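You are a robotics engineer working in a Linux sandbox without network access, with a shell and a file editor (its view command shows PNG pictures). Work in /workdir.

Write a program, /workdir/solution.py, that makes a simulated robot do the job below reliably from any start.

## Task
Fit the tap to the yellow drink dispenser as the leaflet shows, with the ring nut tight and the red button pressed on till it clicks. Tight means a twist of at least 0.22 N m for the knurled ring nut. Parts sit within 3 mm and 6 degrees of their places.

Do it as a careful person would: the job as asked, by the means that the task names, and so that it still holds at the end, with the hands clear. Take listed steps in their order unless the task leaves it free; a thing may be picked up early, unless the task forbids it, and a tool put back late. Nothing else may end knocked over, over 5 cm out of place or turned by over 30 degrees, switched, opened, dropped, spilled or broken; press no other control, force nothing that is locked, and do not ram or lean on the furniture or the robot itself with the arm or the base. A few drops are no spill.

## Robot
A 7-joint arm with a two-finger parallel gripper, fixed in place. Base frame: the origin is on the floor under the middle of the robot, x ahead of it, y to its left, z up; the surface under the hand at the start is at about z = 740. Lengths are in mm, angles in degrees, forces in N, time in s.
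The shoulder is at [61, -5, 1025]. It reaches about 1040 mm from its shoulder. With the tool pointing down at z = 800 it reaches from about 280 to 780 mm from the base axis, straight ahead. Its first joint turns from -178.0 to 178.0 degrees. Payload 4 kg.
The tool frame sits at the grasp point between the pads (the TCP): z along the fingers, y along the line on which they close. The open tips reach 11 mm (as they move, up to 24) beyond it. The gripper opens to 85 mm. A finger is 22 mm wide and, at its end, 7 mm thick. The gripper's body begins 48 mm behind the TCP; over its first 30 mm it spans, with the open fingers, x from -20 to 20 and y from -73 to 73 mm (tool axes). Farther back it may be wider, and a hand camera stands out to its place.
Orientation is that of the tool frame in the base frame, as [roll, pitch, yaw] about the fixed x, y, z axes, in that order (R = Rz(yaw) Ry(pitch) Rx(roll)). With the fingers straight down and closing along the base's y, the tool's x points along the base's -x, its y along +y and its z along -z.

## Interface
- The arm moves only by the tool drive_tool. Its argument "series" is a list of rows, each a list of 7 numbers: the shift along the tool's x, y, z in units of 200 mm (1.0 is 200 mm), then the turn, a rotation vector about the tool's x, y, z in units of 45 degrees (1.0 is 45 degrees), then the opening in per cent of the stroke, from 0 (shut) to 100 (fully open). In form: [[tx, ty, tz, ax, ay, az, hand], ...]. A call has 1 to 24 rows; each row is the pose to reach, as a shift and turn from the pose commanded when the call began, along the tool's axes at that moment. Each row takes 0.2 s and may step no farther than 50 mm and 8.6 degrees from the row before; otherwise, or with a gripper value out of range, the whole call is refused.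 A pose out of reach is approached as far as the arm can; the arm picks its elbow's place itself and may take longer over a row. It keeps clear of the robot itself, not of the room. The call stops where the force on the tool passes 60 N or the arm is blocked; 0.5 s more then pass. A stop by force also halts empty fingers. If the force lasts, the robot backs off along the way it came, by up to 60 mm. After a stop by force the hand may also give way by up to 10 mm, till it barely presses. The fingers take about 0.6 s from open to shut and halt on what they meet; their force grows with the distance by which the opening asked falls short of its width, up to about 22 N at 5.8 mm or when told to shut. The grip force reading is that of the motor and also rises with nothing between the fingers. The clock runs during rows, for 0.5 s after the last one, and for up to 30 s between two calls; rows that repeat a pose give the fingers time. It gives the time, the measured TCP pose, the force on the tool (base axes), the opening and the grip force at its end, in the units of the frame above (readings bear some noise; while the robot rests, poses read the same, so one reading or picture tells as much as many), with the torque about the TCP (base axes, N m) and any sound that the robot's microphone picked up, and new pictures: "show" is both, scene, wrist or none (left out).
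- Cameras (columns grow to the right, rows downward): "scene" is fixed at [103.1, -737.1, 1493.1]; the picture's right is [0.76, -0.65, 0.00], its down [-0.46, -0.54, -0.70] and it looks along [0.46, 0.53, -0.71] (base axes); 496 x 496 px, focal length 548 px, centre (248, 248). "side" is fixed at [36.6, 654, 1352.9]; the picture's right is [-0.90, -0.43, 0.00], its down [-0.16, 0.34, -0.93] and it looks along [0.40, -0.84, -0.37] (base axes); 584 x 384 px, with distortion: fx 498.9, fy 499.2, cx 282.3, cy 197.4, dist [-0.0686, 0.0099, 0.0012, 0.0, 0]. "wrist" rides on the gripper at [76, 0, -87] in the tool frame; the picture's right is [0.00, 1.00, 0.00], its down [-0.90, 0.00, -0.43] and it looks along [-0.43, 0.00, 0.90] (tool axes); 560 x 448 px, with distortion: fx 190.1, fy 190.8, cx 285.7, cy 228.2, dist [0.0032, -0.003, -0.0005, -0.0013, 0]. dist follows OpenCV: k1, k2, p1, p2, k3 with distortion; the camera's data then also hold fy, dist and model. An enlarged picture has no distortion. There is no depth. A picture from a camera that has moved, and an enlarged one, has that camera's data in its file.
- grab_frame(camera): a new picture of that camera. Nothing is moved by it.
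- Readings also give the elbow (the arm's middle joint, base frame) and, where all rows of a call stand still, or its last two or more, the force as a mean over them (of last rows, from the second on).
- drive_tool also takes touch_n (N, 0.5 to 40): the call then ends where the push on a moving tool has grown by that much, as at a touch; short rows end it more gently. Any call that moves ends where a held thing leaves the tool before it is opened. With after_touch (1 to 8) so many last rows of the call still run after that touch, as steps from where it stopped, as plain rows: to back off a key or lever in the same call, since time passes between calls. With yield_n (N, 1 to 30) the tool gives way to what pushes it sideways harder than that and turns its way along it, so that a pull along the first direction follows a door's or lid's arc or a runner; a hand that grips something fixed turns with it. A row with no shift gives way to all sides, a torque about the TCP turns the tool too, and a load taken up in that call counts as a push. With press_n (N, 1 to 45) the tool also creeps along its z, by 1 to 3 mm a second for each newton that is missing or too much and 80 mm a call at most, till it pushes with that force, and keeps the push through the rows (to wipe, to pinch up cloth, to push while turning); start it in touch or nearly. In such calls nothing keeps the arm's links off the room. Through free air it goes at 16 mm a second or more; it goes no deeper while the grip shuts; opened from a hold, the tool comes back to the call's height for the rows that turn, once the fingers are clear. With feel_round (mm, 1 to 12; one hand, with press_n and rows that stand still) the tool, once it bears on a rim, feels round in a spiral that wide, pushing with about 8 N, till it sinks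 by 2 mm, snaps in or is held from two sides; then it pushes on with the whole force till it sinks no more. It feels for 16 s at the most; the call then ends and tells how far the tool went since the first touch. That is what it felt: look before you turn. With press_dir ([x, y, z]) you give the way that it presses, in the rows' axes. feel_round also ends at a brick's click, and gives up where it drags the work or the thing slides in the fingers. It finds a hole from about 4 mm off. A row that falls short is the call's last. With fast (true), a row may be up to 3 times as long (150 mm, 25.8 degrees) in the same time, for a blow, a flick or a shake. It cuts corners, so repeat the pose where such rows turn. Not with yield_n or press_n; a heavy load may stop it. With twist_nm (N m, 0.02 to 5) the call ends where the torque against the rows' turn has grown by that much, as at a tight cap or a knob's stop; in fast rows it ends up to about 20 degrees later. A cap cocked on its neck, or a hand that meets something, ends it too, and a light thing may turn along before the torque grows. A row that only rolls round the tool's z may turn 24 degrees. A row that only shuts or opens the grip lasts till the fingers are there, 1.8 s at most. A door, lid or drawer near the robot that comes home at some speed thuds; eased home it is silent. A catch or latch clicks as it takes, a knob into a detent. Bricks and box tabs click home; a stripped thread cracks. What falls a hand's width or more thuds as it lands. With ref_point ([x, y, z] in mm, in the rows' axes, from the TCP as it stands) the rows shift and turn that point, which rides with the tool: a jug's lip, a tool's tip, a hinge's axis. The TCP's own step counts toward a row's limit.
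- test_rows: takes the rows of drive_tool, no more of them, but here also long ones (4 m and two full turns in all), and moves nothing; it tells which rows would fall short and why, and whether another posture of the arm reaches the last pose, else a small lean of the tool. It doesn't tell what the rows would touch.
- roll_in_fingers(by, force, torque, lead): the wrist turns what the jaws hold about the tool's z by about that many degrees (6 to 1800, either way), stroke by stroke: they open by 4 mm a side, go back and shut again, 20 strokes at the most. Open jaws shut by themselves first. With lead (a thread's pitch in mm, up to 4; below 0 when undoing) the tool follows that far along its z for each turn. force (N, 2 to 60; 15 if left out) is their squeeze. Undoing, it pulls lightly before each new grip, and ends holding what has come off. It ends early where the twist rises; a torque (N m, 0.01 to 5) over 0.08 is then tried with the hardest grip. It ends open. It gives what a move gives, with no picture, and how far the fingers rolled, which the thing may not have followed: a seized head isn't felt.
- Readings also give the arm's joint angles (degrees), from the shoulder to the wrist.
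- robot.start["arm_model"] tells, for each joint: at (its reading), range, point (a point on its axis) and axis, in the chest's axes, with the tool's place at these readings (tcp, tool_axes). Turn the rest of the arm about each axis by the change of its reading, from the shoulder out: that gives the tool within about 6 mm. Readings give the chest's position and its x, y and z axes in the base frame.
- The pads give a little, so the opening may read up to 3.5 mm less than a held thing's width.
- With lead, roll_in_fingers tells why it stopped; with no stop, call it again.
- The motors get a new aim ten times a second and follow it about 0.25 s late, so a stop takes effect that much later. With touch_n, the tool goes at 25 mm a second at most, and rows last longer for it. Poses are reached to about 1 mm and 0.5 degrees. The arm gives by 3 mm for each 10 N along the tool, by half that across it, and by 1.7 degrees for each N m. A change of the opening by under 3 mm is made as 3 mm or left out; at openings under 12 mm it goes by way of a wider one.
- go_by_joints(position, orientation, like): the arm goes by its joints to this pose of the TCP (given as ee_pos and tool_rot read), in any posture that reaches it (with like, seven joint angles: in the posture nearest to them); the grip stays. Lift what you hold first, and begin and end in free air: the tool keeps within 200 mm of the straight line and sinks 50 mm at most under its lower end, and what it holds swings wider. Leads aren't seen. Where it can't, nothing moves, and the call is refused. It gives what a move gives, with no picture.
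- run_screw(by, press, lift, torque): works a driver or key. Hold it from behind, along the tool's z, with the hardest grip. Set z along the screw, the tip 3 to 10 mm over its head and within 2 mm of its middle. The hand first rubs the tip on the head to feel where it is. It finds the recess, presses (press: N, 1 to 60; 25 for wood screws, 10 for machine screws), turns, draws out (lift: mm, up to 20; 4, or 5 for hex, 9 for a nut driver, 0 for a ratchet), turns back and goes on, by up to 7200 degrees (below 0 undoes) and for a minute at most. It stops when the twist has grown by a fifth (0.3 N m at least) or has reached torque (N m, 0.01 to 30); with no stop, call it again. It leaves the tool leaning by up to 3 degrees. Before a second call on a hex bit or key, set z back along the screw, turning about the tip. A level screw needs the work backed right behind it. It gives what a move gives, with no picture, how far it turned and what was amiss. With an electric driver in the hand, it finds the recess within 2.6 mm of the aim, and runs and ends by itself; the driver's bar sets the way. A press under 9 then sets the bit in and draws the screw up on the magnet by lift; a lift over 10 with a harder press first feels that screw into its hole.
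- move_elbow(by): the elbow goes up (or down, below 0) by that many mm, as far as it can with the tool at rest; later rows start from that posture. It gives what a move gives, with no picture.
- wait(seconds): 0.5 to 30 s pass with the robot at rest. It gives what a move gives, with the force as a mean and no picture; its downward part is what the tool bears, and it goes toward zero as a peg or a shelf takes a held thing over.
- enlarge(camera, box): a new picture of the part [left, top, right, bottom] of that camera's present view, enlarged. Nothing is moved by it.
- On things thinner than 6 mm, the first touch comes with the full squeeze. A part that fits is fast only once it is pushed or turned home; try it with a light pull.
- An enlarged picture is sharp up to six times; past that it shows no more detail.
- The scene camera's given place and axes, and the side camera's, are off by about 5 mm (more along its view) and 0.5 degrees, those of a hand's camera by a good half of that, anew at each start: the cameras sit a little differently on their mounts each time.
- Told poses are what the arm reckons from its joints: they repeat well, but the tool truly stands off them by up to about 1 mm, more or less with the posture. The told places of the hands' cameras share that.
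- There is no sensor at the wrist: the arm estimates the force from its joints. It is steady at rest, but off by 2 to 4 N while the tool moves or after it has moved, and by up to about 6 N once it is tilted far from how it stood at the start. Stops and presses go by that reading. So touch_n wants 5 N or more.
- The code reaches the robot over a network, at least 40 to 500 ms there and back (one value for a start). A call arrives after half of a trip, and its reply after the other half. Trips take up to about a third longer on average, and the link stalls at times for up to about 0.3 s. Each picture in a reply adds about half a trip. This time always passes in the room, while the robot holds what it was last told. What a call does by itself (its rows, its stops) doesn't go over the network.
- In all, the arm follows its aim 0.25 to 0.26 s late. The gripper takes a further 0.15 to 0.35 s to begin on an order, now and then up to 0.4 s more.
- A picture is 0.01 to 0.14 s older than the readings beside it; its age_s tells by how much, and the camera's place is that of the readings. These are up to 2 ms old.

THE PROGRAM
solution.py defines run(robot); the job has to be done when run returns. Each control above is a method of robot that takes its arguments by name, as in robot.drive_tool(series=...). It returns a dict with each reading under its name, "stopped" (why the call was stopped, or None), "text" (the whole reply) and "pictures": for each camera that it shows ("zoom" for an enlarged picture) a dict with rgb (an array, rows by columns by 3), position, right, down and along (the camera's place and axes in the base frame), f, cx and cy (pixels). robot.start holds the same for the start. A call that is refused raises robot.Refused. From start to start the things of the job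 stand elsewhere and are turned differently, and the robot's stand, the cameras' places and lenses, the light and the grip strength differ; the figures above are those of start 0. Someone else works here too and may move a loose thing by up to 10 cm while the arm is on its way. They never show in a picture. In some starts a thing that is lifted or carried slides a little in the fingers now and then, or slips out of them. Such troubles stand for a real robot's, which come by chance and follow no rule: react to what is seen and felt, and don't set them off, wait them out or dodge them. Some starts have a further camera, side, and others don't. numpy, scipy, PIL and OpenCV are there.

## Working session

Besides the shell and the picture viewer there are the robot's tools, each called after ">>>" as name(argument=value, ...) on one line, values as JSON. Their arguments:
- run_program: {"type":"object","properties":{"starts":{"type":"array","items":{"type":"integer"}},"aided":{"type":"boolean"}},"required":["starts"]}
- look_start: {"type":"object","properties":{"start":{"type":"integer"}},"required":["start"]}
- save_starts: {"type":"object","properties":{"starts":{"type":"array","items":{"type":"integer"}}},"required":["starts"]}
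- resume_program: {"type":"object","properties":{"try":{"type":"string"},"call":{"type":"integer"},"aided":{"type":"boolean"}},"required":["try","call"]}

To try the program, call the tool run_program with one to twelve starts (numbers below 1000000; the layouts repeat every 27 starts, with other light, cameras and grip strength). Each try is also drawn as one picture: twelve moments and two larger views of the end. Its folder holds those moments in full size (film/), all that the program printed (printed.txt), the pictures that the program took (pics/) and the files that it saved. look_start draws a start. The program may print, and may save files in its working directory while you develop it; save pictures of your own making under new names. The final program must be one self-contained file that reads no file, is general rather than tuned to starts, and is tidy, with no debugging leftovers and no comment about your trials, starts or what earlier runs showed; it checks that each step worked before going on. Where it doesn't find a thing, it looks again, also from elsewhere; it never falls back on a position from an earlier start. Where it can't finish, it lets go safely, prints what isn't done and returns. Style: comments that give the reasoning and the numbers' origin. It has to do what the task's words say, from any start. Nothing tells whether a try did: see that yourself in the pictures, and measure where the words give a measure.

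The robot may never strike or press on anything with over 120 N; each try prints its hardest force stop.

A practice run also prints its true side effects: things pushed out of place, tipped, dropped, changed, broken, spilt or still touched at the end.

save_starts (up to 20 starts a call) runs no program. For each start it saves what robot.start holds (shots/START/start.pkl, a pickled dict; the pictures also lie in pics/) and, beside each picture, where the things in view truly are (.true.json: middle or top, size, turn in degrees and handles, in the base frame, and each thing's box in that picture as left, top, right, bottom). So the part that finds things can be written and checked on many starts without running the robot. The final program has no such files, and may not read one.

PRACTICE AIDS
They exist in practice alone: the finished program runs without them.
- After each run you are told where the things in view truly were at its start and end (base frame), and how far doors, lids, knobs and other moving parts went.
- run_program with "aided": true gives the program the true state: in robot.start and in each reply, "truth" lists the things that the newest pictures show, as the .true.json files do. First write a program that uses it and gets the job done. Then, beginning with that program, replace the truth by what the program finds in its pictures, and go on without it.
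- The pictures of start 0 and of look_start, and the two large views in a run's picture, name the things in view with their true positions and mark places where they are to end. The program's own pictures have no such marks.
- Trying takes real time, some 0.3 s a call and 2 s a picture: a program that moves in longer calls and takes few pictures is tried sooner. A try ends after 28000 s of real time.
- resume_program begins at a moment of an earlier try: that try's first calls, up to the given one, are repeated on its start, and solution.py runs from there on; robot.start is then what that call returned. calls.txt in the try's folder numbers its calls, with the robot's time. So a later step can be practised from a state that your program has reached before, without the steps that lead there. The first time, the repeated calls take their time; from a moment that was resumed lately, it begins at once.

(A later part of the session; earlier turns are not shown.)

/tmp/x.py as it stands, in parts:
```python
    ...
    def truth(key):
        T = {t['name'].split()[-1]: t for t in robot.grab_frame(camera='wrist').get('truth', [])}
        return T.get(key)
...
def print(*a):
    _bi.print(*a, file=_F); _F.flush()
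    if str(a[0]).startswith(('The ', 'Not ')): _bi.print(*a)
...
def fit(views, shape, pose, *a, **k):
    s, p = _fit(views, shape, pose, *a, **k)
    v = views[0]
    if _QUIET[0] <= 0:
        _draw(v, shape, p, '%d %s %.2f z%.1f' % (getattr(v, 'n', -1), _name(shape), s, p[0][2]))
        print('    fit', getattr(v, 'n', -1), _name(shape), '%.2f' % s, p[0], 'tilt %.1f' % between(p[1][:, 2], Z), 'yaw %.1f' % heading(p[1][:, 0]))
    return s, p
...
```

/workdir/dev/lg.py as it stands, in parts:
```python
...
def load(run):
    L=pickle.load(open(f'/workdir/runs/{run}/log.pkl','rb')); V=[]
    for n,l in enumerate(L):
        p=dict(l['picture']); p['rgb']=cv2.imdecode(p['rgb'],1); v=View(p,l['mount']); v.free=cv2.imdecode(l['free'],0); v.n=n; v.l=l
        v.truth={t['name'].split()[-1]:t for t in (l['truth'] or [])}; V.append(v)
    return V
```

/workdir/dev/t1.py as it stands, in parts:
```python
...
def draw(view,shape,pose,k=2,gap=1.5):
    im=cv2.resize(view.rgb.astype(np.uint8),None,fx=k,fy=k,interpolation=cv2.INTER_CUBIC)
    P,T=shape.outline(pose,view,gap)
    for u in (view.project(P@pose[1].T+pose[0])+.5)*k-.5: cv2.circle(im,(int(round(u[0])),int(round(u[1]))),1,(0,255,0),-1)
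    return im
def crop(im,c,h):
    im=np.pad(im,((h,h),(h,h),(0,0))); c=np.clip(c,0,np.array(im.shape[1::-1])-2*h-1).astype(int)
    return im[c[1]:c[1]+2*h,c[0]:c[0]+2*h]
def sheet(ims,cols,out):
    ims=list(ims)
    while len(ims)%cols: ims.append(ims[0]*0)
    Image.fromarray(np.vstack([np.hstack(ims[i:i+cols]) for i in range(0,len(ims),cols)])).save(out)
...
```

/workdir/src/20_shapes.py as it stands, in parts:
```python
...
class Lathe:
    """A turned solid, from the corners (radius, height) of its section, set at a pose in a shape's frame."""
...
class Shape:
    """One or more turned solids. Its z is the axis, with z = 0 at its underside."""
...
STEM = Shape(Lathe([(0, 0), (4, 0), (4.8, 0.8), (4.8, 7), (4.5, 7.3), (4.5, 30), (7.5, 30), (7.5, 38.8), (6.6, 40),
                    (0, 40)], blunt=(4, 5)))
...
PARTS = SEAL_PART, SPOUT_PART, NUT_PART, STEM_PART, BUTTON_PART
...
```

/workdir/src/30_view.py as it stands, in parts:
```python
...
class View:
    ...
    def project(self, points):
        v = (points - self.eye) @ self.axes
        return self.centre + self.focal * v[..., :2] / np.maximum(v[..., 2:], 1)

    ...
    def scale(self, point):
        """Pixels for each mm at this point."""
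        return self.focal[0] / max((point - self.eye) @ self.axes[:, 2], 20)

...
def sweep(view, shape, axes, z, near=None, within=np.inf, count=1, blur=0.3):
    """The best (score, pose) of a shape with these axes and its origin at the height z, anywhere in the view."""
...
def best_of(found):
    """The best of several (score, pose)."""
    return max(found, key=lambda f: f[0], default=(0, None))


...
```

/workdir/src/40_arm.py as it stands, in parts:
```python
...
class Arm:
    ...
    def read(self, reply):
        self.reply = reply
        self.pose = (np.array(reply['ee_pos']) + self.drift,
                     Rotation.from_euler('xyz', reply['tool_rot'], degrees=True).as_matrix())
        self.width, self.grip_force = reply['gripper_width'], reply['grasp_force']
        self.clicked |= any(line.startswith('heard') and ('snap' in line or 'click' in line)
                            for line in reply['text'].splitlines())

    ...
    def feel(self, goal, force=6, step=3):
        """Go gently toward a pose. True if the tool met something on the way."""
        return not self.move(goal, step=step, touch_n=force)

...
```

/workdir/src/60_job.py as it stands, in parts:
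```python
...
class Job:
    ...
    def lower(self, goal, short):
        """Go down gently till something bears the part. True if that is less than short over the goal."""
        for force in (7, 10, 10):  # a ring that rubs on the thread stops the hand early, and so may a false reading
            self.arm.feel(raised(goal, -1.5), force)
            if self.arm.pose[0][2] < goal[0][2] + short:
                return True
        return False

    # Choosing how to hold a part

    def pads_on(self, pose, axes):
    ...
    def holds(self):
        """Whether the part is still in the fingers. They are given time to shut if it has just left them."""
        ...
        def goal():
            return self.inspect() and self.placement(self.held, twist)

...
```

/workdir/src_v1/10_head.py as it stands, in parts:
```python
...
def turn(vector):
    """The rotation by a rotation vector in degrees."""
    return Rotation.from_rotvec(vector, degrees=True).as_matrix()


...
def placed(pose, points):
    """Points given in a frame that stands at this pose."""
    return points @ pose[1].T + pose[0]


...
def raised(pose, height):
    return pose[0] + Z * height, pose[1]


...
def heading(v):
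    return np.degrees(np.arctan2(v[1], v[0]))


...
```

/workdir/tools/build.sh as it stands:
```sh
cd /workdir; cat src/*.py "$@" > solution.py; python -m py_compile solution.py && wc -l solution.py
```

```bash
cd /workdir && sed -n 185,232p src/60_job.py; cat dev/lg.py; cat dev/t5.py; cat dev/e12.py; cat dev/e11.py
```

```text
    def take(self, pose, grasp):
        """Go down from over a grasp, grip the part and lift it. False if it isn't properly in the fingers then."""
        arm, part = self.arm, self.part
        self.grasps.append(grasp)
        tips = placed(grasp, corners(hand_boxes(part.width)[0]))[:, 2].min()
        arm.settle(raised(grasp, placed(pose, part.shape.points)[:, 2].max() - tips + 2))
        for _ in range(2):
            if not arm.feel(grasp) or arm.pose[0][2] < grasp[0][2] + 2:
                break
        else:
            return False
        for _ in range(6):  # rubber that gives can make the fingers halt early
            arm.grip(part.squeeze)
            if not arm.reply['stopped']:
                break
        if not self.gripping() or abs(arm.width - part.width) > 5:
            arm.grip(part.width + 12)
            return False
        self.held = joined(inverse(arm.pose), pose)
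        self.held[0][1] -= part.middle(self.held)[1]  # the fingers centre it
        self.sightings = 3  # the known height of what it stood on makes this worth several pictures
        self.bench.loose.pop(part, None)
        arm.shift(Z * 18, step=8)  # straight out of the holder, if it stands in that
        self.rise(arm.aim[0][2] + 35)
        return self.inspect()

    def gripping(self):
        """Empty fingers either shut fully or, if asked for the seal's opening, press on nothing."""
        return self.arm.width > 4 and self.arm.grip_force > 0.8

    def holds(self):
        """Whether the part is still in the fingers. They are given time to shut if it has just left them."""
        if self.held:
            self.arm.grip(self.part.squeeze)
            if not self.gripping():
                self.held, self.last = None, self.arm.pose[0]
                self.bench.upset.add(self.part)
        return bool(self.held)

    def inspect(self):
        """Measure how the part sits in the fingers. False if it isn't to be seen there."""
        arm, part = self.arm, self.part
        if not self.gripping():
            return False
        view = arm.look(placed(joined(arm.pose, self.held), part.shape.middle), 110 if part is SPOUT_PART else 90)
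        place, axes = known = joined(arm.pose, self.held)
        across = arm.pose[1][:, 1]
import pickle,time,sys,glob
from PIL import Image
for f in sorted(glob.glob('/workdir/src/*.py')): exec(open(f).read())
exec(open('/workdir/dev/t1.py').read().split("if __name__")[0].split("linewidth=200)")[1])
np.set_printoptions(suppress=True,precision=2,linewidth=200)
def load(run):
    L=pickle.load(open(f'/workdir/runs/{run}/log.pkl','rb')); V=[]
    for n,l in enumerate(L):
        p=dict(l['picture']); p['rgb']=cv2.imdecode(p['rgb'],1); v=View(p,l['mount']); v.free=cv2.imdecode(l['free'],0); v.n=n; v.l=l
        v.truth={t['name'].split()[-1]:t for t in (l['truth'] or [])}; V.append(v)
    return V
exec(open('dev/lg.py').read())
import os
from multiprocessing import Pool
KEY=dict(zip(('seal','spout','nut','stem','button'),PARTS))
def job(run):
    V=load(run); out=[]; ims=[]
    for v in V:
        if 'tag' not in v.l: continue
        key,kind=v.l['tag']; part=KEY[key]
        b=Bench(None); b.stub,b.top,b.white=(v if kind=='near' else V[v.n+1]).l['bench']; b.upset={part}
        p=v.l['point']
        if p[2]<700: continue
        t=time.time(); a=(v,part,b.levels(p),p,np.inf if kind=='far' else 15)
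        s0,p0=b.spot_standing(*a); s1,p1=b.spot_fallen(*a)
        T=v.truth.get(key)
        txt='%s %s %s tilt %s | '%(run[4:],key,kind,T and T['tilt'])
        for s,q in ((s0,p0),(s1,p1)):
            txt+=('%.2f d%s tilt %.0f | '%(s,(placed(q,part.shape.middle)-p).round(1),between(q[1][:,2],Z)) if q else '- | ')
        out.append(txt+'%.0fs'%(time.time()-t))
        s,q=best_of([(s0,p0),(s1-.05,p1)])
        if q and T and (T['tilt']%180>3 or p[2]>850):
            k=3.5/v.scale(q[0]); im=crop(draw(v,part.shape,q,k,gap=2),k*v.project(part.middle(q)),110); cv2.putText(im,f'{run[9:]} {key} {kind} {s:.2f}',(2,12),0,.45,(255,255,0)); ims.append(im)
    return out,ims
runs=[r for r in sorted(os.listdir('runs')) if r.startswith('022') and os.path.exists(f'runs/{r}/log.pkl')]
with Pool(2) as P: R=P.map(job,runs)
for o,_ in R: print('\n'.join(o))
sheet(sum([i for _,i in R],[]),6,'/tmp/a.png')

# experiment: lay the stem and the button down, turn them over, and photograph them
def run(robot):
    job = Job(robot); arm, bench = job.arm, job.bench
    job.get_ready()
    def truth(key):
        T = {t['name'].split()[-1]: t for t in robot.grab_frame(camera='wrist').get('truth', [])}
        return T.get(key)
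    for part in (STEM_PART, BUTTON_PART):
        key = part.name.split()[-1]; job.part = part; job.grasps = []
        bench.search(part, bench.stub[0]); pose = bench.loose[part]
        if part is STEM_PART and pose[0][2] > 744: continue
        job.vacated = [pose[0].copy()]
        for tilt, pitches in ((90, (35, -35, 40, -40, 45, -45, 50, -50, 55, -55)), (180, (125, -125, 130, -130, 135, -135, 140, -140, 145, -145))):
            points = bench.obstacles(part.foot(pose) + 2, but=part)
            grasp = next((g for g in job.ranked_grasps(pose, points, pitches, None) if job.parking(joined(inverse(g), pose), tilt)), None)
            if not grasp: _bi.print(key, tilt, 'no grasp'); break
            ok = job.hover(grasp)
            v = arm.look(part.middle(pose), 100); _LOG[-1].update(tag=(key, 'near'), bench=(bench.stub, bench.top, bench.white), pose0=pose)
            ok = ok and job.take(pose, grasp)
            if not job.holds(): _bi.print(key, tilt, 'not taken'); break
            job.rests = lambda: (tilt,)
            job.set_down(); pose = bench.loose[part]
            job.rise(); t = None
            for aside in (0, 50, -50):
                bench.look_over(part.middle(pose), aside); _LOG[-1].update(tag=(key, 'far'), bench=(bench.stub, bench.top, bench.white), pose0=pose)
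                t = truth(key) or t
            _bi.print(key, tilt, ok, 'polar', arm.polar(grasp)[3:].round(), 'expected', part.middle(pose).round(1), 'true', t and (t['centre'], t['tilt']))
            if not t or abs(t['tilt'] - tilt) > 10: break
            axis = pose[1][:, 2]; axes = turn(Z * heading(axis)) @ turn(Y * t['tilt'])
            pose = np.array(t['centre']) + (bench.stub[0] - true_stub(robot, bench)) - axes @ part.shape.middle, axes
            pose = raised(pose, job.vacated[0][2] - part.foot(pose)); bench.loose[part] = pose
        else:
            g = job.pads_on(pose, pointing_down(heading(pose[0] - arm.shoulder) + 90))
            job.hover(g); arm.look(part.middle(pose), 100); _LOG[-1].update(tag=(key, 'near'), bench=(bench.stub, bench.top, bench.white), pose0=pose)
        job.rise()
def true_stub(robot, bench): return bench.stub[0]

# experiment: drop every part somewhere on the way and photograph it where it lands
def run(robot):
    job = Job(robot); arm, bench = job.arm, job.bench
    job.get_ready()
    rng = np.random.default_rng(int(abs(bench.stub[0][0] * 100)))
    for part in PARTS:
        for _ in range(3):
            if part not in bench.loose: bench.survey([part], bench.stub[0])
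            last = bench.loose[part][0]
            if job.pick(part): break
            job.rise(); bench.loose.pop(part, None); bench.look_over(last)
        else: continue
        goal = job.placement(part, job.held)
        if not goal: continue
        aside = goal[0] * [1, 1, 0] + Z * bench.safe - 62 * unit(goal[1][:, 0] * [1, 1, 0]), goal[1]
        a, b = arm.polar(arm.aim), arm.polar(aside)
        f = min(1, rng.uniform(0, 1.25))
        arm.move(arm.from_polar(*(a + (b - a) * f)))
        at = arm.pose[0].round()
        arm.opening = part.width + 8
        arm.move(aside)
        robot.wait(seconds=2)
        key = dict(seal='seal', spout='spout', nut='nut', stem='stem', button='button')[part.name.split()[-1]]
        T = {t['name'].split()[-1]: t for t in robot.grab_frame(camera='scene').get('truth', [])}
        if key not in T:
            T = {t['name'].split()[-1]: t for t in robot.grab_frame(camera='wrist').get('truth', [])}
        t = T.get(key)
        _bi.print(key, 'f %.2f' % f, at[:2], '->', t and (np.round(t['centre']), 'tilt', t['tilt'], 'yaw', t['yaw'], 'moved %.0f' % np.linalg.norm((t['centre'] - at)[:2])))
        if t:
            c = np.array(t['centre'], float)
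            arm.opening = 85
            arm.travel(arm.above(c, max(bench.safe + 12, c[2] + 200), 90, back=-70), bench.safe)
            arm.look(c, 340); _LOG[-1]['tag'] = key, 'far'
            arm.travel(arm.above(c, max(c[2] + 100, 0) if np.linalg.norm((c - placed(bench.stub, -85 * X))[:2]) > 260 else bench.safe, 90, back=0), bench.safe)
            arm.look(c, 110); _LOG[-1]['tag'] = key, 'near'
            job.rise()
            _LOG[-1]['bench'] = bench.stub, bench.top, bench.white
```

```bash
cd /workdir && sed -n 256,292p src/60_job.py; ls runs | tail -30; cat dev/t1.py | head -40
```

```text
        return True

    def let_go(self):
        """Open the fingers and draw them up, off the part."""
        self.arm.grip(self.part.width + 8)
        self.held, self.last = None, self.arm.pose[0]
        self.arm.shift(Z * 40, step=12)

    def set_down(self):
        """Put the held part on a free place, upright if the hand can lean that far, to take it better."""
        arm, bench, part = self.arm, self.bench, self.part
        goal = next(filter(None, (self.parking(self.held, tilt) for tilt in self.rests())), None)
        if not goal:
            raise Trouble(f'there is no room to set the {part.name} down')
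        arm.travel(raised(goal, bench.safe - goal[0][2]), bench.safe)
        if not self.holds():
            return
        arm.feel(raised(goal, 8), force=9, step=8)
        self.lower(goal, 2)
        if self.holds():
            bench.loose[part] = joined(arm.pose, self.held)
            bench.upset.add(part)
            self.let_go()

    # Fitting a part

    def place(self):
        """Bring the held part down on the stub till it rests. False if it is lost or won't go on."""
        arm, bench, part = self.arm, self.bench, self.part
        lift, twist = part.entry - part.seat + 6, None

        def goal():
            return self.inspect() and self.placement(self.held, twist)

        seat = self.placement(self.held)
        for _ in range(4):
            if not seat:
016_start6
017_start0
017_start1
017_start4
017_start6
018_start4
019_start0
019_start10
019_start11
019_start12
019_start13
019_start2
019_start3
019_start5
019_start7
019_start8
019_start9
020_start5
021_start5
022_start27
022_start28
022_start29
022_start30
022_start31
022_start32
022_start33
022_start34
023_start27
023_start28
023_start35
import pickle,time
from PIL import Image
for f in ('10_head','20_shapes','30_view'): exec(open(f'/workdir/src/{f}.py').read())
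np.set_printoptions(suppress=True,precision=2,linewidth=200)
def draw(view,shape,pose,k=2,gap=1.5):
    im=cv2.resize(view.rgb.astype(np.uint8),None,fx=k,fy=k,interpolation=cv2.INTER_CUBIC)
    P,T=shape.outline(pose,view,gap)
    for u in (view.project(P@pose[1].T+pose[0])+.5)*k-.5: cv2.circle(im,(int(round(u[0])),int(round(u[1]))),1,(0,255,0),-1)
    return im
def crop(im,c,h):
    im=np.pad(im,((h,h),(h,h),(0,0))); c=np.clip(c,0,np.array(im.shape[1::-1])-2*h-1).astype(int)
    return im[c[1]:c[1]+2*h,c[0]:c[0]+2*h]
def sheet(ims,cols,out):
    ims=list(ims)
    while len(ims)%cols: ims.append(ims[0]*0)
    Image.fromarray(np.vstack([np.hstack(ims[i:i+cols]) for i in range(0,len(ims),cols)])).save(out)
if __name__=='__main__':
    L=pickle.load(open('runs/003_start0/log.pkl','rb'))
    mount=pickle.load(open('/tmp/x.pkl','rb'))[4:]
    ims=[]
    for l in L:
        n=l['name'].split('_')[0]
        sh,z={'stub':(STUB,940),'seal':(SEAL,748),'spout':(SPOUT,748),'button':(BUTTON,748),'nut':(NUT,740),'stem':(STEM,740)}[n]
        v=View(l['zoom'],mount); t=time.time()
        ax=turn(Z*-90)
        c=sweep(v,sh,ax,z); t1=time.time()
        s,pose=fit([v],sh,(c[0][1],ax),free_shifts(v,c[0][1]),[Z*2] if n=='spout' else [])
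        print(l['name'],[round(a,2) for a,b in c[:3]],c[0][1],'fit',round(s,2),pose[0],round(heading(pose[1][:,0]),1),sh.colour(pose,v),'%.2f %.2f'%(t1-t,time.time()-t1))
        if l['name'] in ('stub_4','seal_0','spout_0','button_0','nut_0','stem_0'): ims.append(crop(draw(v,sh,pose),2*v.project(pose[0]+pose[1]@sh.middle),320))
    sheet(ims,3,'/tmp/a.png')
```

```bash
cd /workdir && python - <<'E'
p='src/60_job.py'; s=open(p).read()
s=s.replace("""        arm.feel(raised(goal, 8), force=9, step=8)
        self.lower(goal, 2)
        if self.holds():
            bench.loose[part]""","""        arm.feel(raised(goal, 8), force=9, step=8)
        if self.holds():
            self.lower(goal, 2)
        if self.holds():
            bench.loose[part]""")
s=s.replace("""            if self.arm.pose[0][2] < goal[0][2] + short:
                return True
        return False
""","""            if self.arm.pose[0][2] < goal[0][2] + short:
                return True
            if not self.holds():
                break
        return False
""")
open(p,'w').write(s)
E
sh tools/build.sh dev/debug.py
```

```text
1473 solution.py
```

>>> run_program(starts=[27,34,39], aided=true)

```text
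start 27: the program ran to its end; ended at 588 s after 357 calls; force stops 0; side effects: none; picture: runs/024_start27/film.png
truly, at the start (base frame, mm): drink dispenser middle [531.0, -186.0, 840.0], turned -47.0 degrees; tap seal middle [434.0, -384.0, 752.0], turned 113.0 degrees; tap spout middle [493.0, -424.0, 758.0], turned -90.0 degrees; valve stem middle [438.0, -568.0, 760.0], turned -109.0 degrees; knurled ring nut middle [496.0, -561.0, 747.0], turned 153.0 degrees; tap button middle [555.0, -402.0, 759.0], turned -90.0 degrees; tap parts board middle [495.0, -440.0, 752.0], turned -90.0 degrees; dispenser leaflet middle [819.0, -319.0, 873.0], turned -97.0 degrees
truly, at the end (base frame, mm): drink dispenser middle [588.0, -145.0, 840.0], turned -50.0 degrees; tap seal middle [643.0, -210.0, 891.0], turned 24.0 degrees; tap spout middle [651.0, -220.0, 905.0], turned -50.0 degrees; valve stem middle [643.0, -210.0, 930.0], turned -8.0 degrees; knurled ring nut middle [643.0, -210.0, 922.0], turned 51.0 degrees; tap button middle [643.0, -210.0, 944.0], turned 173.0 degrees; dispenser leaflet middle [819.0, -319.0, 873.0], turned -97.0 degrees; tap parts board middle [495.0, -440.0, 752.0], turned -90.0 degrees
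The tap is fitted.
ok ok ok ok ok
END real 317 s, 357 calls, 78 looks

start 34: the program ran to its end; ended at 549 s after 320 calls; force stops 0; side effects: none; picture: runs/024_start34/film.png
truly, at the start (base frame, mm): drink dispenser middle [258.0, -404.0, 840.0], turned -105.0 degrees; tap seal middle [21.0, -516.0, 752.0], turned -136.0 degrees; tap spout middle [47.0, -575.0, 758.0], turned -136.0 degrees; valve stem middle [-11.0, -695.0, 760.0], turned 13.0 degrees; knurled ring nut middle [-14.0, -623.0, 755.0], turned 144.0 degrees; tap button middle [105.0, -605.0, 759.0], turned -136.0 degrees
truly, at the end (base frame, mm): drink dispenser middle [260.0, -405.0, 840.0], turned -105.0 degrees; tap seal middle [238.0, -488.0, 891.0], turned -52.0 degrees; tap spout middle [234.0, -501.0, 905.0], turned -105.0 degrees; valve stem middle [238.0, -488.0, 930.0], turned 98.0 degrees; knurled ring nut middle [238.0, -488.0, 922.0], turned -141.0 degrees; tap button middle [238.0, -488.0, 944.0], turned 109.0 degrees; dispenser leaflet middle [338.0, -739.0, 873.0], turned -144.0 degrees; tap parts board middle [37.0, -588.0, 752.0], turned -136.0 degrees
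The tap is fitted.
ok ok ok ok ok
END real 293 s, 320 calls, 68 looks

start 39: the program ran to its end; ended at 670 s after 365 calls; force stops 0; side effects: none; picture: runs/024_start39/film.png
truly, at the start (base frame, mm): drink dispenser middle [372.0, -460.0, 840.0], turned 122.0 degrees; tap seal middle [214.0, -540.0, 752.0], turned 106.0 degrees; tap spout middle [164.0, -603.0, 758.0], turned 88.0 degrees; valve stem middle [230.0, -694.0, 768.0], turned -135.0 degrees; knurled ring nut middle [148.0, -732.0, 747.0], turned 174.0 degrees; tap button middle [285.0, -641.0, 759.0], turned -135.0 degrees; tap parts board middle [216.0, -626.0, 752.0], turned -135.0 degrees
truly, at the end (base frame, mm): drink dispenser middle [371.0, -460.0, 840.0], turned 122.0 degrees; tap seal middle [327.0, -387.0, 891.0], turned -123.0 degrees; tap spout middle [320.0, -375.0, 905.0], turned 121.0 degrees; valve stem middle [327.0, -387.0, 930.0], turned -33.0 degrees; knurled ring nut middle [327.0, -388.0, 922.0], turned 113.0 degrees; tap button middle [327.0, -388.0, 944.0], turned 116.0 degrees; tap parts board middle [216.0, -626.0, 752.0], turned -135.0 degrees; dispenser leaflet middle [611.0, -698.0, 873.0], turned -129.0 degrees
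The tap is fitted.
ok pick! ok ok ok ok
END real 426 s, 365 calls, 76 looks
```

View /workdir/runs/024_start39/film.png

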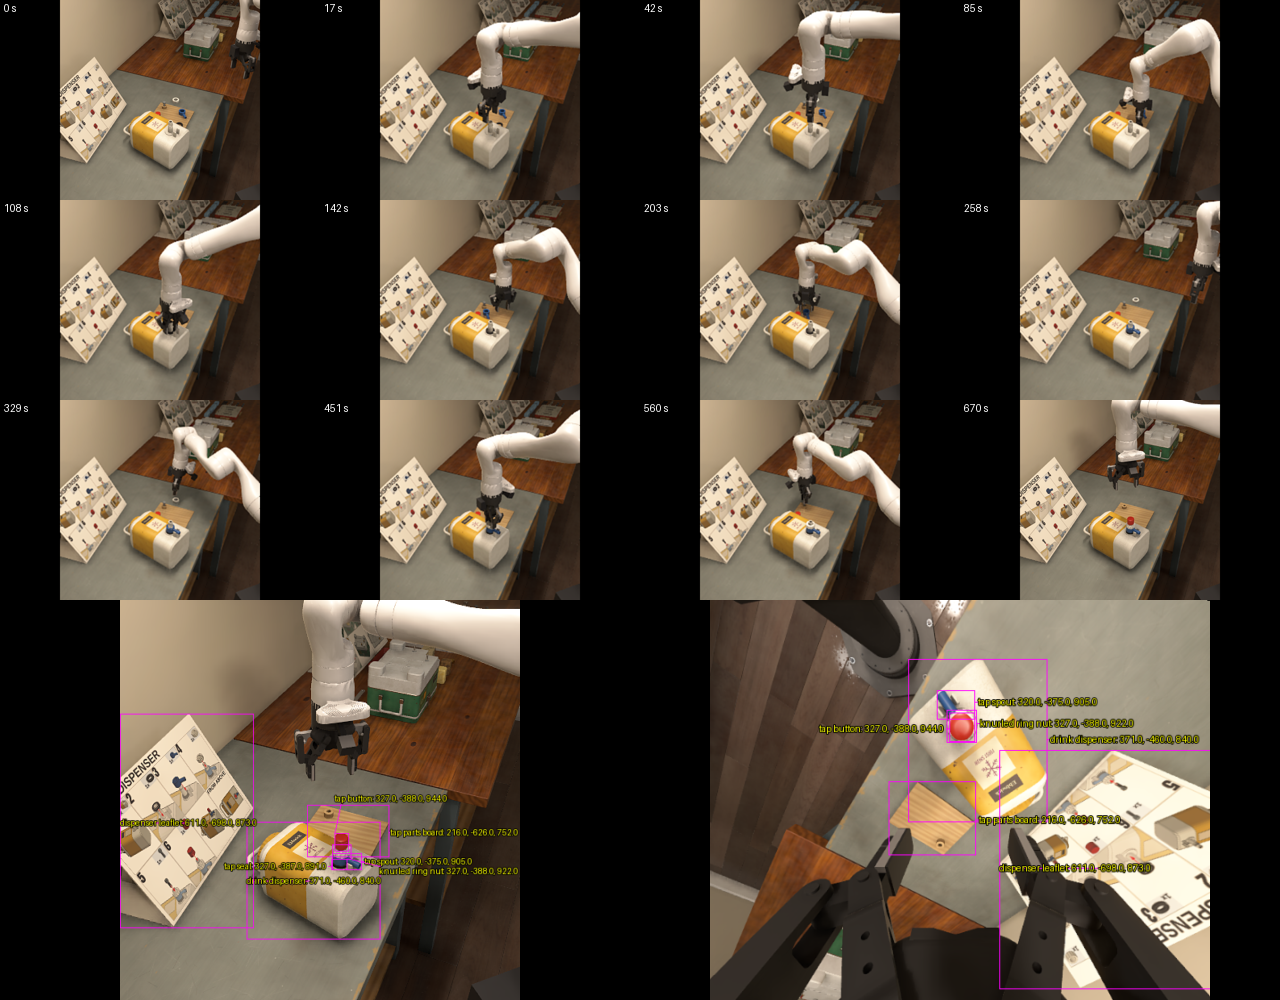

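```bash
cd /workdir && grep -v '^      #' runs/024_start39/trace.txt | grep -v '    fit' | sed -n 1,110p | cut -c1-200
```

```text
  > get_ready seal #0
  > find_dispenser  #0
  > measure_stub  #7
  < measure_stub True [ 330.44 -386.58  940.  ] 121.8 
  < find_dispenser None [ 330.44 -386.58  940.  ] 121.8 
  > calibrate  #7
  > measure_stub  #26
  < measure_stub True [ 326.41 -387.85  939.97] 121.8 
  < calibrate True [ 326.41 -387.85  939.97] 121.8 [ 3.53 -1.43  3.88 -0.44  0.03 -0.13]
  > survey  #26
  < {'ring nut': [209.2, -539.1, 748.0], 'spout': [163.1, -618.4, 748.0], 'button': [284.3, -642.3, 748.0], 'seal': [213.1, -541.5, 748.0], 'holder': [230.6, -694.5, 740.0], 'valve stem': [230.8, -694
  < get_ready None
  > fit_part seal seal #36
  > pick seal #36
  > search seal  #36
  > confirm seal  #36
  < confirm True [ 212.85 -541.29  747.97] axis [0. 0. 1.]
  < search None [ 212.85 -541.29  747.97] axis [0. 0. 1.]
  > choose_grasp seal #38
  < choose_grasp [ 212.85 -541.29  771.87] polar [44.22  0.   -0.  ] pitch 0
  > hover seal #38
  < hover True
  > choose_grasp seal #43
  < choose_grasp [ 213.1  -540.61  771.87] polar [44.18  0.   -0.  ] pitch 0
  > take seal #43
  > inspect seal #49
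  < inspect True [-0.15  0.25 24.01] axis [-0.  0. -1.] x [ 0.87 -0.5  -0.  ] n 4
  < take True
  < pick True
  > place seal #50
  > inspect seal #52
  < inspect True [-0.1   0.02 24.05] axis [-0.  0. -1.] x [ 0.87 -0.5  -0.  ] n 5
  > measure_stub  #54
  < measure_stub True [ 326.49 -388.01  939.97] 121.8 
  > inspect seal #56
  < inspect True [-0.17  0.03 24.09] axis [-0.  0. -1.] x [ 0.87 -0.5  -0.  ] n 6
  > lower seal #59
  < lower True
  < place True
  > let_go seal #60
  < let_go None
  > on_stub seal #62
  > measure_stub  #67
  < measure_stub True [ 326.36 -388.04  939.97] 121.8 
  < on_stub [ 0.4   0.14 -0.66] 0.0
  > holds seal #67
  < holds False
  < fit_part None
  > fit_part spout seal #67
  > pick spout #67
  > search spout  #67
  > confirm spout  #67
  < confirm True [ 162.92 -618.82  747.97] axis [0. 0. 1.]
  < search None [ 162.92 -618.82  747.97] axis [0. 0. 1.]
  > choose_grasp spout #70
  < choose_grasp [ 162.92 -618.82  775.85] polar [-10.75   0.    -0.  ] pitch 0
  > hover spout #70
  < hover True
  > choose_grasp spout #75
  < choose_grasp [ 162.44 -617.89  775.85] polar [-10.94   0.    -0.  ] pitch 0
  > take spout #75
  < take False
  < pick False
  > holds spout #82
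  < holds False
  > pick spout #82
  > search spout  #82
  > confirm spout  #82
  < confirm True [ 238.04 -646.22  747.97] axis [0. 0. 1.]
  < search None [ 238.04 -646.22  747.97] axis [0. 0. 1.]
  > choose_grasp spout #86
  < choose_grasp [ 238.04 -646.22  775.85] polar [-44.39   0.    -0.  ] pitch 0
  > hover spout #86
  < hover True
  > choose_grasp spout #91
  < choose_grasp [ 238.08 -645.63  775.89] polar [-45.73   0.18   0.03] pitch 0
  > take spout #91
  > inspect spout #99
  < inspect True [ 0.13  0.26 28.13] axis [-0.01  0.   -1.  ] x [-0.92  0.39  0.01] n 4
  < take True
  < pick True
  > place spout #100
  > inspect spout #101
  < inspect True [-0.06  0.13 28.1 ] axis [-0.01  0.   -1.  ] x [-0.92  0.39  0.01] n 5
  > measure_stub  #103
  < measure_stub True [ 326.48 -387.52  939.97] 121.8 
  > inspect spout #106
  < inspect True [ 0.01  0.28 28.24] axis [-0.01  0.   -1.  ] x [-0.92  0.39  0.01] n 6
  > lower spout #108
  < lower True
  < place True
  > let_go spout #109
  < let_go None
  > on_stub spout #111
  > measure_stub  #116
  < measure_stub True [ 326.75 -387.73  939.97] 121.8 
  < on_stub [ 0.2   0.15 -0.44] 0.0
  > holds spout #116
  < holds False
  < fit_part None
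  > fit_part ring nut spout #116
  > pick ring nut #116
  > search ring nut  #116
  > confirm ring nut  #116
  < confirm False
  > confirm ring nut  #124
  < confirm True [ 147.98 -732.39  739.97] axis [0. 0. 1.]
  < search None [ 147.98 -732.39  739.97] axis [0. 0. 1.]
  > choose_grasp ring nut #126
  < choose_grasp [ 146.93 -731.59  767.04] polar [-134.28    3.58   -3.49] pitch 5
```

```bash
cd /workdir && cat > dev/t6.py <<'E'
exec(open('dev/lg.py').read())
import os
KEY=dict(zip(('seal','spout','nut','stem','button'),PARTS))
ims=[]
for run in sorted(os.listdir('runs')):
    if run[:3] not in ('022','023') or not os.path.exists(f'runs/{run}/log.pkl'): continue
    for v in load(run):
        if 'tag' not in v.l: continue
        key,kind=v.l['tag']; T=v.truth.get(key)
        if key in('stem','button') and T and T['tilt']>5 and T['centre'][2]>700:
            c=np.array(T['centre'],float); k=3.2/v.scale(c)
            im=crop(cv2.resize(v.rgb.astype(np.uint8),None,fx=k,fy=k,interpolation=cv2.INTER_CUBIC),k*v.project(c),90)
            cv2.putText(im,f'{run[1:3]}/{run[9:]} {v.n} {kind} {T["tilt"]:.0f}',(2,12),0,.42,(255,255,0)); ims.append(im)
            print(run,v.n,key,kind,T['centre'],T['tilt'],T['yaw'],'px/mm %.1f'%v.scale(c))
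sheet(ims,7,'/tmp/a.png')
E
python dev/t6.py
```

```text
022_start27 33 stem far [440.0, -263.0, 747.0] 85 -28.0 px/mm 1.6
022_start27 34 stem near [440.0, -263.0, 747.0] 85 -28.0 px/mm 3.1
022_start28 36 stem far [208.0, -223.0, 747.0] 85 -61.0 px/mm 1.7
022_start28 37 stem near [208.0, -223.0, 747.0] 85 -61.0 px/mm 3.1
022_start29 36 button far [372.0, -274.0, 754.0] 90 -87.0 px/mm 1.6
022_start29 37 button near [372.0, -274.0, 754.0] 90 -87.0 px/mm 3.1
022_start32 36 stem far [674.0, -494.0, 747.0] 85 129.0 px/mm 1.6
022_start32 37 stem near [674.0, -494.0, 747.0] 85 129.0 px/mm 5.0
023_start27 17 stem far [447.0, -566.0, 747.0] 85 105.0 px/mm 1.6
023_start27 18 stem far [447.0, -566.0, 747.0] 85 105.0 px/mm 1.6
023_start27 19 stem far [447.0, -566.0, 747.0] 85 105.0 px/mm 1.6
023_start27 23 button far [558.0, -401.0, 761.0] 90 111.0 px/mm 1.6
023_start27 24 button far [558.0, -401.0, 761.0] 90 111.0 px/mm 1.6
023_start27 25 button far [558.0, -401.0, 761.0] 90 111.0 px/mm 1.6
023_start28 18 stem far [-19.0, -645.0, 747.0] 85 -98.0 px/mm 1.6
023_start28 19 stem far [-19.0, -645.0, 747.0] 85 -98.0 px/mm 1.6
023_start28 20 stem far [-19.0, -645.0, 747.0] 85 -98.0 px/mm 1.6
023_start28 21 stem near [-19.0, -645.0, 747.0] 85 -98.0 px/mm 5.7
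023_start35 20 stem far [11.0, -677.0, 747.0] 85 83.0 px/mm 1.6
023_start35 21 stem far [11.0, -677.0, 747.0] 85 83.0 px/mm 1.6
023_start35 22 stem far [11.0, -677.0, 747.0] 85 83.0 px/mm 1.6
023_start35 26 button far [212.0, -647.0, 762.0] 90 -106.0 px/mm 1.7
023_start35 27 button far [212.0, -647.0, 762.0] 90 -106.0 px/mm 1.7
023_start35 28 button far [212.0, -647.0, 762.0] 90 -106.0 px/mm 1.7
```

View /tmp/a.png

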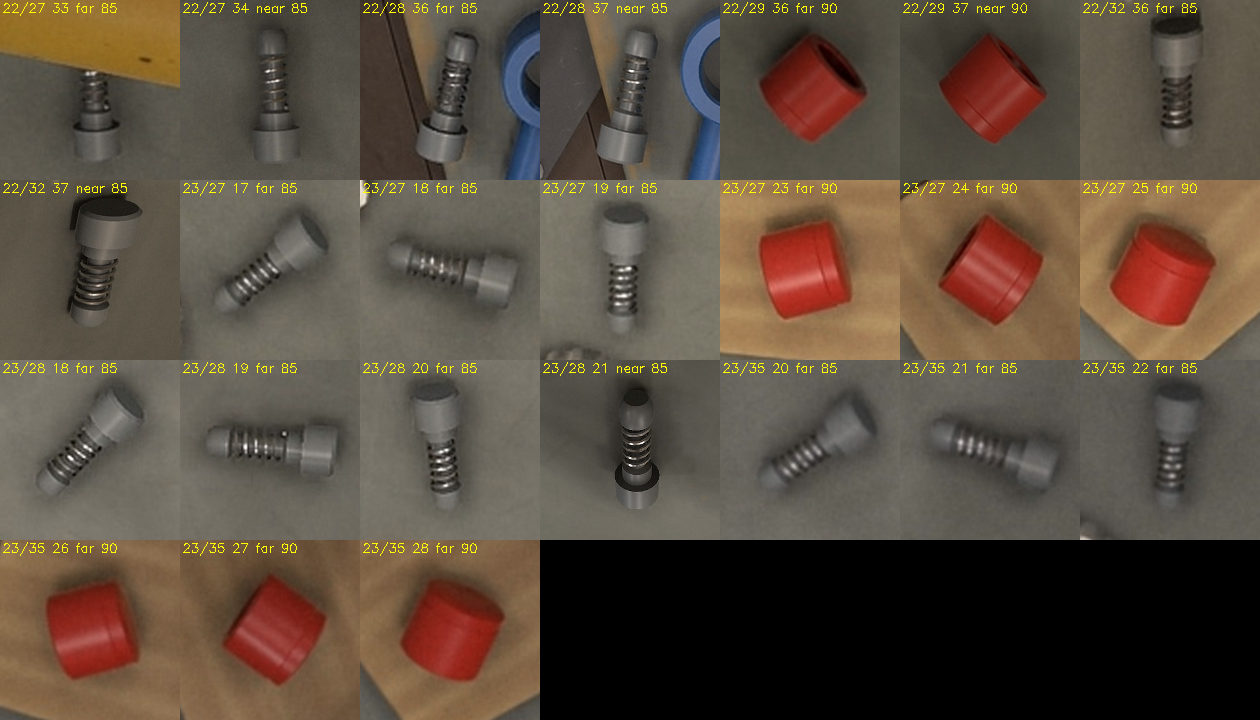

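```bash
cd /workdir && cat > dev/t7.py <<'E'
exec(open('dev/lg.py').read())
ims=[]
S2 = Shape(Lathe([(0, 0), (3.6, 0), (4.8, 2), (4.8, 7), (4.5, 7.3), (4.5, 24.7), (4.8, 25), (4.8, 30), (7.5, 30), (7.5, 38.8), (6.6, 40), (0, 40)], blunt=(2, 4, 5, 7)))
for run,n in (('022_start27',34),('022_start32',37),('023_start28',21),('022_start28',37)):
    v=load(run)[n]; T=v.truth['stem']; c=np.array(T['centre'],float)
    for S in (STEM,S2):
        F=[]
        for yaw in range(0,360,12):
            ax=turn(Z*yaw)@turn(Y*85)
            F+=sweep(v,S,ax,740-(S.points@ax[2]).min(),c-ax@S.middle,8,blur=.6)
        s,p=best_of([fit([v],S,p,(X,Y),[Z*3]) for _,p in sorted(F,key=lambda f:-f[0])[:4]])
        print(run,round(s,2),p[0],heading(p[1][:,2]))
        k=6.5/v.scale(c); ims.append(crop(draw(v,S,p,k,gap=1.5),k*v.project(placed(p,S.middle)),160))
sheet(ims[::2]+ims[1::2],4,'/tmp/a.png')
E
python dev/t7.py
```

```text
022_start27 0.39 [ 450.42 -248.11  744.76] -121.91611023651855
022_start27 0.46 [ 450.34 -248.02  744.76] -121.73660651405127
022_start32 0.48 [ 666.3  -511.42  744.76] 60.60796846347215
022_start32 0.6 [ 667.02 -511.84  744.76] 61.873291727571264
023_start28 0.49 [  -1.25 -648.95  744.76] 172.80400488852098
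023_start28 0.58 [  -0.85 -648.99  744.76] 172.90357147596092
022_start28 0.48 [ 225.05 -217.42  744.76] -160.60880389943404
022_start28 0.57 [ 225.03 -217.27  744.76] -160.36500373538522
```

View /tmp/a.png

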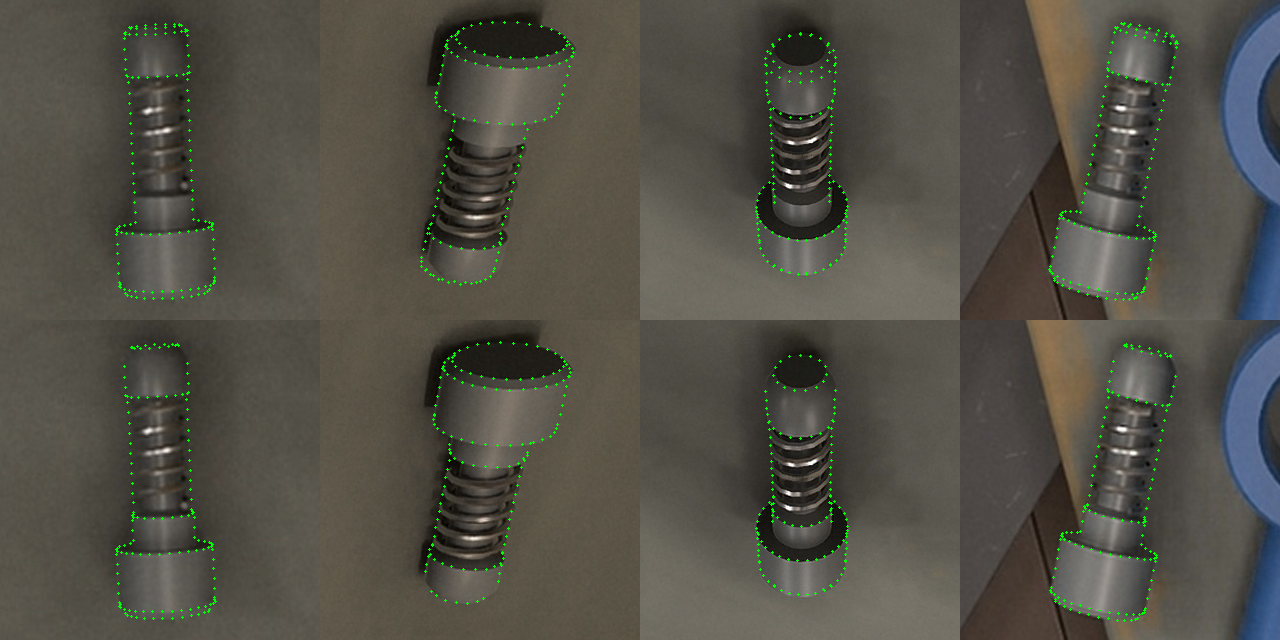

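```bash
cd /workdir && cat > dev/t8.py <<'E'
exec(open('dev/lg.py').read())
def mk(rf=3.6,hf=2,r1=4.8,h1=7,hc=25,rc=4.0,hh=30,rh=7.5,ht=38.8,rt=6.6,spring=False,blunt=(2,4,6)):
    return Shape(Lathe([(0,0),(rf,0),(r1,hf),(r1,h1),(rc+.3,h1+.3),(rc,hc),(rc,hh),(rh,hh),(rh,ht),(rt,40),(0,40)],blunt=blunt))
cases=[]
for run,n in (('022_start27',34),('022_start32',37),('023_start28',21),('022_start28',37),('023_start27',17),('023_start27',18),('023_start28',19),('023_start35',20),('023_start35',22)):
    v=load(run)[n]; c=np.array(v.truth['stem']['centre'],float); S=mk(); F=[]
    for yaw in range(0,360,12):
        ax=turn(Z*yaw)@turn(Y*85)
        F+=sweep(v,S,ax,740-(S.points@ax[2]).min(),c-ax@S.middle,8,blur=.6)
    s,p=best_of([fit([v],S,p,(X,Y),[Z*3]) for _,p in sorted(F,key=lambda f:-f[0])[:4]]); cases.append((v,p,[Z*3]))
for run in ('024_start27','024_start34'):
    k=0
    for v in load(run):
        T=v.truth.get('stem')
        if T and T['centre'][2]<765 and np.linalg.norm(v.l['point'][:2]-T['centre'][:2])<15 and v.l['point'][2]>750:
            c=np.array(T['centre'],float); S=mk()
            s,p=best_of([fit([v],S,p,(X,Y)) for _,p in sweep(v,S,np.eye(3),740,c,8)]); cases.append((v,p,[]))
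def ev(S): return np.array([fit([v],S,p,(X,Y),t,blurs=(.3,.13))[0] for v,p,t in cases])
print('old',ev(STEM)); b=ev(mk()); print('new',b,b.mean())
for k in [dict(rf=3.2),dict(rf=3.9),dict(hf=3),dict(r1=4.6),dict(r1=5),dict(h1=6.5),dict(h1=7.5),dict(hc=24.5),dict(hc=25.5),dict(rc=3.7),dict(rc=4.3),dict(hh=30.5),dict(hh=29.5),dict(rh=7.3),dict(rt=6.9),dict(rt=6.3),dict(ht=39.2),dict(blunt=(2,4)),dict(blunt=(2,4,6,8)),dict(blunt=(2,4,5,6))]:
    e=ev(mk(**k)); print(k,(e-b).round(2),'%.3f'%(e-b).mean())
E
python dev/t8.py
```

```text
old [0.39 0.56 0.49 0.48 0.43 0.39 0.38 0.42 0.44 0.76 0.57 0.65 0.63 0.64 0.64]
new [0.46 0.48 0.52 0.58 0.43 0.38 0.43 0.43 0.45 0.78 0.63 0.7  0.63 0.67 0.72] 0.552076176437902
{'rf': 3.2} [0.01 0.01 0.01 0.   0.01 0.   0.   0.01 0.01 0.   0.   0.   0.   0.   0.  ] 0.005
{'rf': 3.9} [-0.01  0.    0.06 -0.01 -0.   -0.01  0.    0.   -0.01  0.    0.    0.    0.   -0.01 -0.01] 0.000
{'hf': 3} [-0.   -0.    0.   -0.    0.    0.    0.    0.    0.    0.    0.01  0.    0.   -0.   -0.01] 0.000
{'r1': 4.6} [-0.    0.06 -0.   -0.   -0.01  0.01  0.   -0.   -0.01 -0.    0.01 -0.01  0.    0.   -0.  ] 0.002
{'r1': 5} [-0.01  0.1  -0.03 -0.01  0.01 -0.   -0.   -0.    0.01 -0.   -0.02 -0.03  0.   -0.01 -0.02] -0.002
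{'h1': 6.5} [-0.06 -0.02  0.05 -0.04 -0.02 -0.01  0.   -0.01 -0.01  0.   -0.01 -0.    0.    0.   -0.01] -0.009
{'h1': 7.5} [-0.01 -0.    0.04 -0.04 -0.01 -0.01 -0.02 -0.01 -0.02 -0.    0.01 -0.01  0.    0.    0.  ] -0.005
{'hc': 24.5} [-0.02  0.17  0.   -0.03  0.   -0.02  0.01  0.01  0.02  0.    0.    0.    0.    0.    0.  ] 0.010
{'hc': 25.5} [-0.03  0.1   0.02 -0.04 -0.04 -0.   -0.02 -0.05 -0.03  0.    0.    0.    0.    0.    0.  ] -0.006
{'rc': 3.7} [-0.01  0.1  -0.05 -0.01 -0.01  0.01  0.   -0.   -0.02  0.   -0.01 -0.01  0.   -0.   -0.01] -0.001
{'rc': 4.3} [-0.    0.04 -0.01  0.    0.01  0.01 -0.01  0.01  0.01  0.    0.01  0.01  0.    0.01  0.01] 0.006
{'hh': 30.5} [-0.12 -0.07 -0.01 -0.12 -0.04 -0.04 -0.02 -0.03 -0.03  0.    0.   -0.01 -0.    0.01 -0.  ] -0.034
{'hh': 29.5} [-0.02 -0.02  0.1  -0.06  0.    0.02  0.02  0.    0.01 -0.    0.   -0.02 -0.   -0.01 -0.01] 0.001
{'rh': 7.3} [-0.02  0.08 -0.01 -0.01  0.01 -0.    0.02  0.01  0.    0.04  0.01 -0.04  0.02  0.03 -0.03] 0.007
{'rt': 6.9} [-0.01 -0.01  0.03 -0.02  0.    0.01 -0.    0.    0.   -0.02  0.01 -0.12  0.04 -0.03 -0.12] -0.015
{'rt': 6.3} [ 0.    0.09  0.01  0.01 -0.01 -0.01 -0.   -0.01 -0.01 -0.01 -0.   -0.01 -0.05 -0.   -0.04] -0.002
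{'ht': 39.2} [ 0.02  0.14  0.11  0.04  0.03  0.03  0.05  0.03  0.05 -0.   -0.01 -0.01 -0.   -0.01 -0.01] 0.030
{'blunt': (2, 4)} [-0.03  0.    0.02 -0.02  0.    0.    0.01  0.    0.    0.    0.    0.    0.    0.    0.  ] -0.001
{'blunt': (2, 4, 6, 8)} [ 0.04  0.08  0.04  0.03  0.08  0.06  0.04  0.07  0.06  0.01  0.02  0.01  0.02 -0.    0.01] 0.039
{'blunt': (2, 4, 5, 6)} [-0.02  0.18  0.05 -0.01 -0.    0.   -0.02  0.    0.01  0.    0.    0.    0.    0.    0.  ] 0.012
```

```bash
cd /workdir && python - <<'E'
s=open('dev/t8.py').read()
s=s[:s.index("print('old'")]+'''
def m2(rs=4.5,rc=4.2,hc=24.7,ht=39.2,rt=6.7,rh=7.4,hh=29.8,blunt=(2,4,5,7,9)):
    return Shape(Lathe([(0,0),(3.4,0),(4.8,2),(4.8,7),(rs,7.3),(rs,hc-.3),(rc,hc),(rc,hh),(rh,hh),(rh,ht),(rt,40),(0,40)],blunt=blunt))
b=ev(m2()); print(b,b.mean())
for k in [dict(rs=4.2),dict(rs=4.7),dict(rs=3.6),dict(rc=4.0),dict(rc=4.4),dict(blunt=(2,4,5,7)),dict(blunt=(2,4,5,6,7,9)),dict(blunt=(2,4,5,9)),dict(rt=6.5),dict(rt=6.9),dict(rh=7.5),dict(hh=30)]:
    e=ev(m2(**k)); print(k,(e-b).round(2),'%.3f'%(e-b).mean())
'''
open('dev/t8.py','w').write(s)
E
python dev/t8.py
```

```text
[0.49 0.6  0.53 0.58 0.55 0.42 0.49 0.52 0.54 0.8  0.56 0.59 0.68 0.66 0.66] 0.5769549801334513
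{'rs': 4.2} [-0.01 -0.12  0.01 -0.01 -0.04  0.   -0.04 -0.04 -0.05  0.   -0.02 -0.02  0.   -0.01 -0.02] -0.025
{'rs': 4.7} [ 0.01  0.03  0.03 -0.01  0.02  0.    0.02  0.02  0.02  0.    0.01 -0.    0.    0.    0.03] 0.012
{'rs': 3.6} [-0.05 -0.04 -0.09 -0.04 -0.02  0.02 -0.02 -0.05 -0.04  0.   -0.01 -0.04  0.   -0.08 -0.07] -0.035
{'rc': 4.0} [ 0.   -0.02  0.03  0.   -0.   -0.    0.    0.    0.    0.    0.    0.    0.    0.    0.  ] 0.001
{'rc': 4.4} [ 0.   -0.01 -0.01 -0.   -0.    0.01  0.    0.01 -0.    0.    0.    0.    0.    0.    0.  ] -0.000
{'blunt': (2, 4, 5, 7)} [-0.01  0.01 -0.03  0.   -0.04  0.   -0.03 -0.03  0.   -0.01  0.02  0.01 -0.02  0.01 -0.01] -0.008
{'blunt': (2, 4, 5, 6, 7, 9)} [-0.01  0.    0.03 -0.    0.    0.03 -0.01 -0.   -0.01  0.    0.    0.    0.    0.    0.  ] 0.002
{'blunt': (2, 4, 5, 9)} [-0.02  0.    0.02 -0.03  0.   -0.   -0.    0.    0.    0.    0.    0.    0.    0.    0.  ] -0.003
{'rt': 6.5} [ 0.01 -0.    0.05  0.01  0.    0.    0.01  0.01 -0.    0.01  0.01  0.11 -0.06  0.01  0.04] 0.014
{'rt': 6.9} [-0.01 -0.12  0.01 -0.02 -0.    0.01 -0.01 -0.    0.   -0.01  0.02 -0.06  0.03 -0.03 -0.09] -0.018
{'rh': 7.5} [-0.   -0.01  0.06 -0.   -0.01  0.   -0.   -0.   -0.   -0.01  0.01  0.   -0.01 -0.    0.  ] 0.002
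{'hh': 30} [-0.01 -0.01  0.04  0.01 -0.01  0.   -0.   -0.01 -0.01  0.   -0.    0.    0.   -0.   -0.01] -0.001
```

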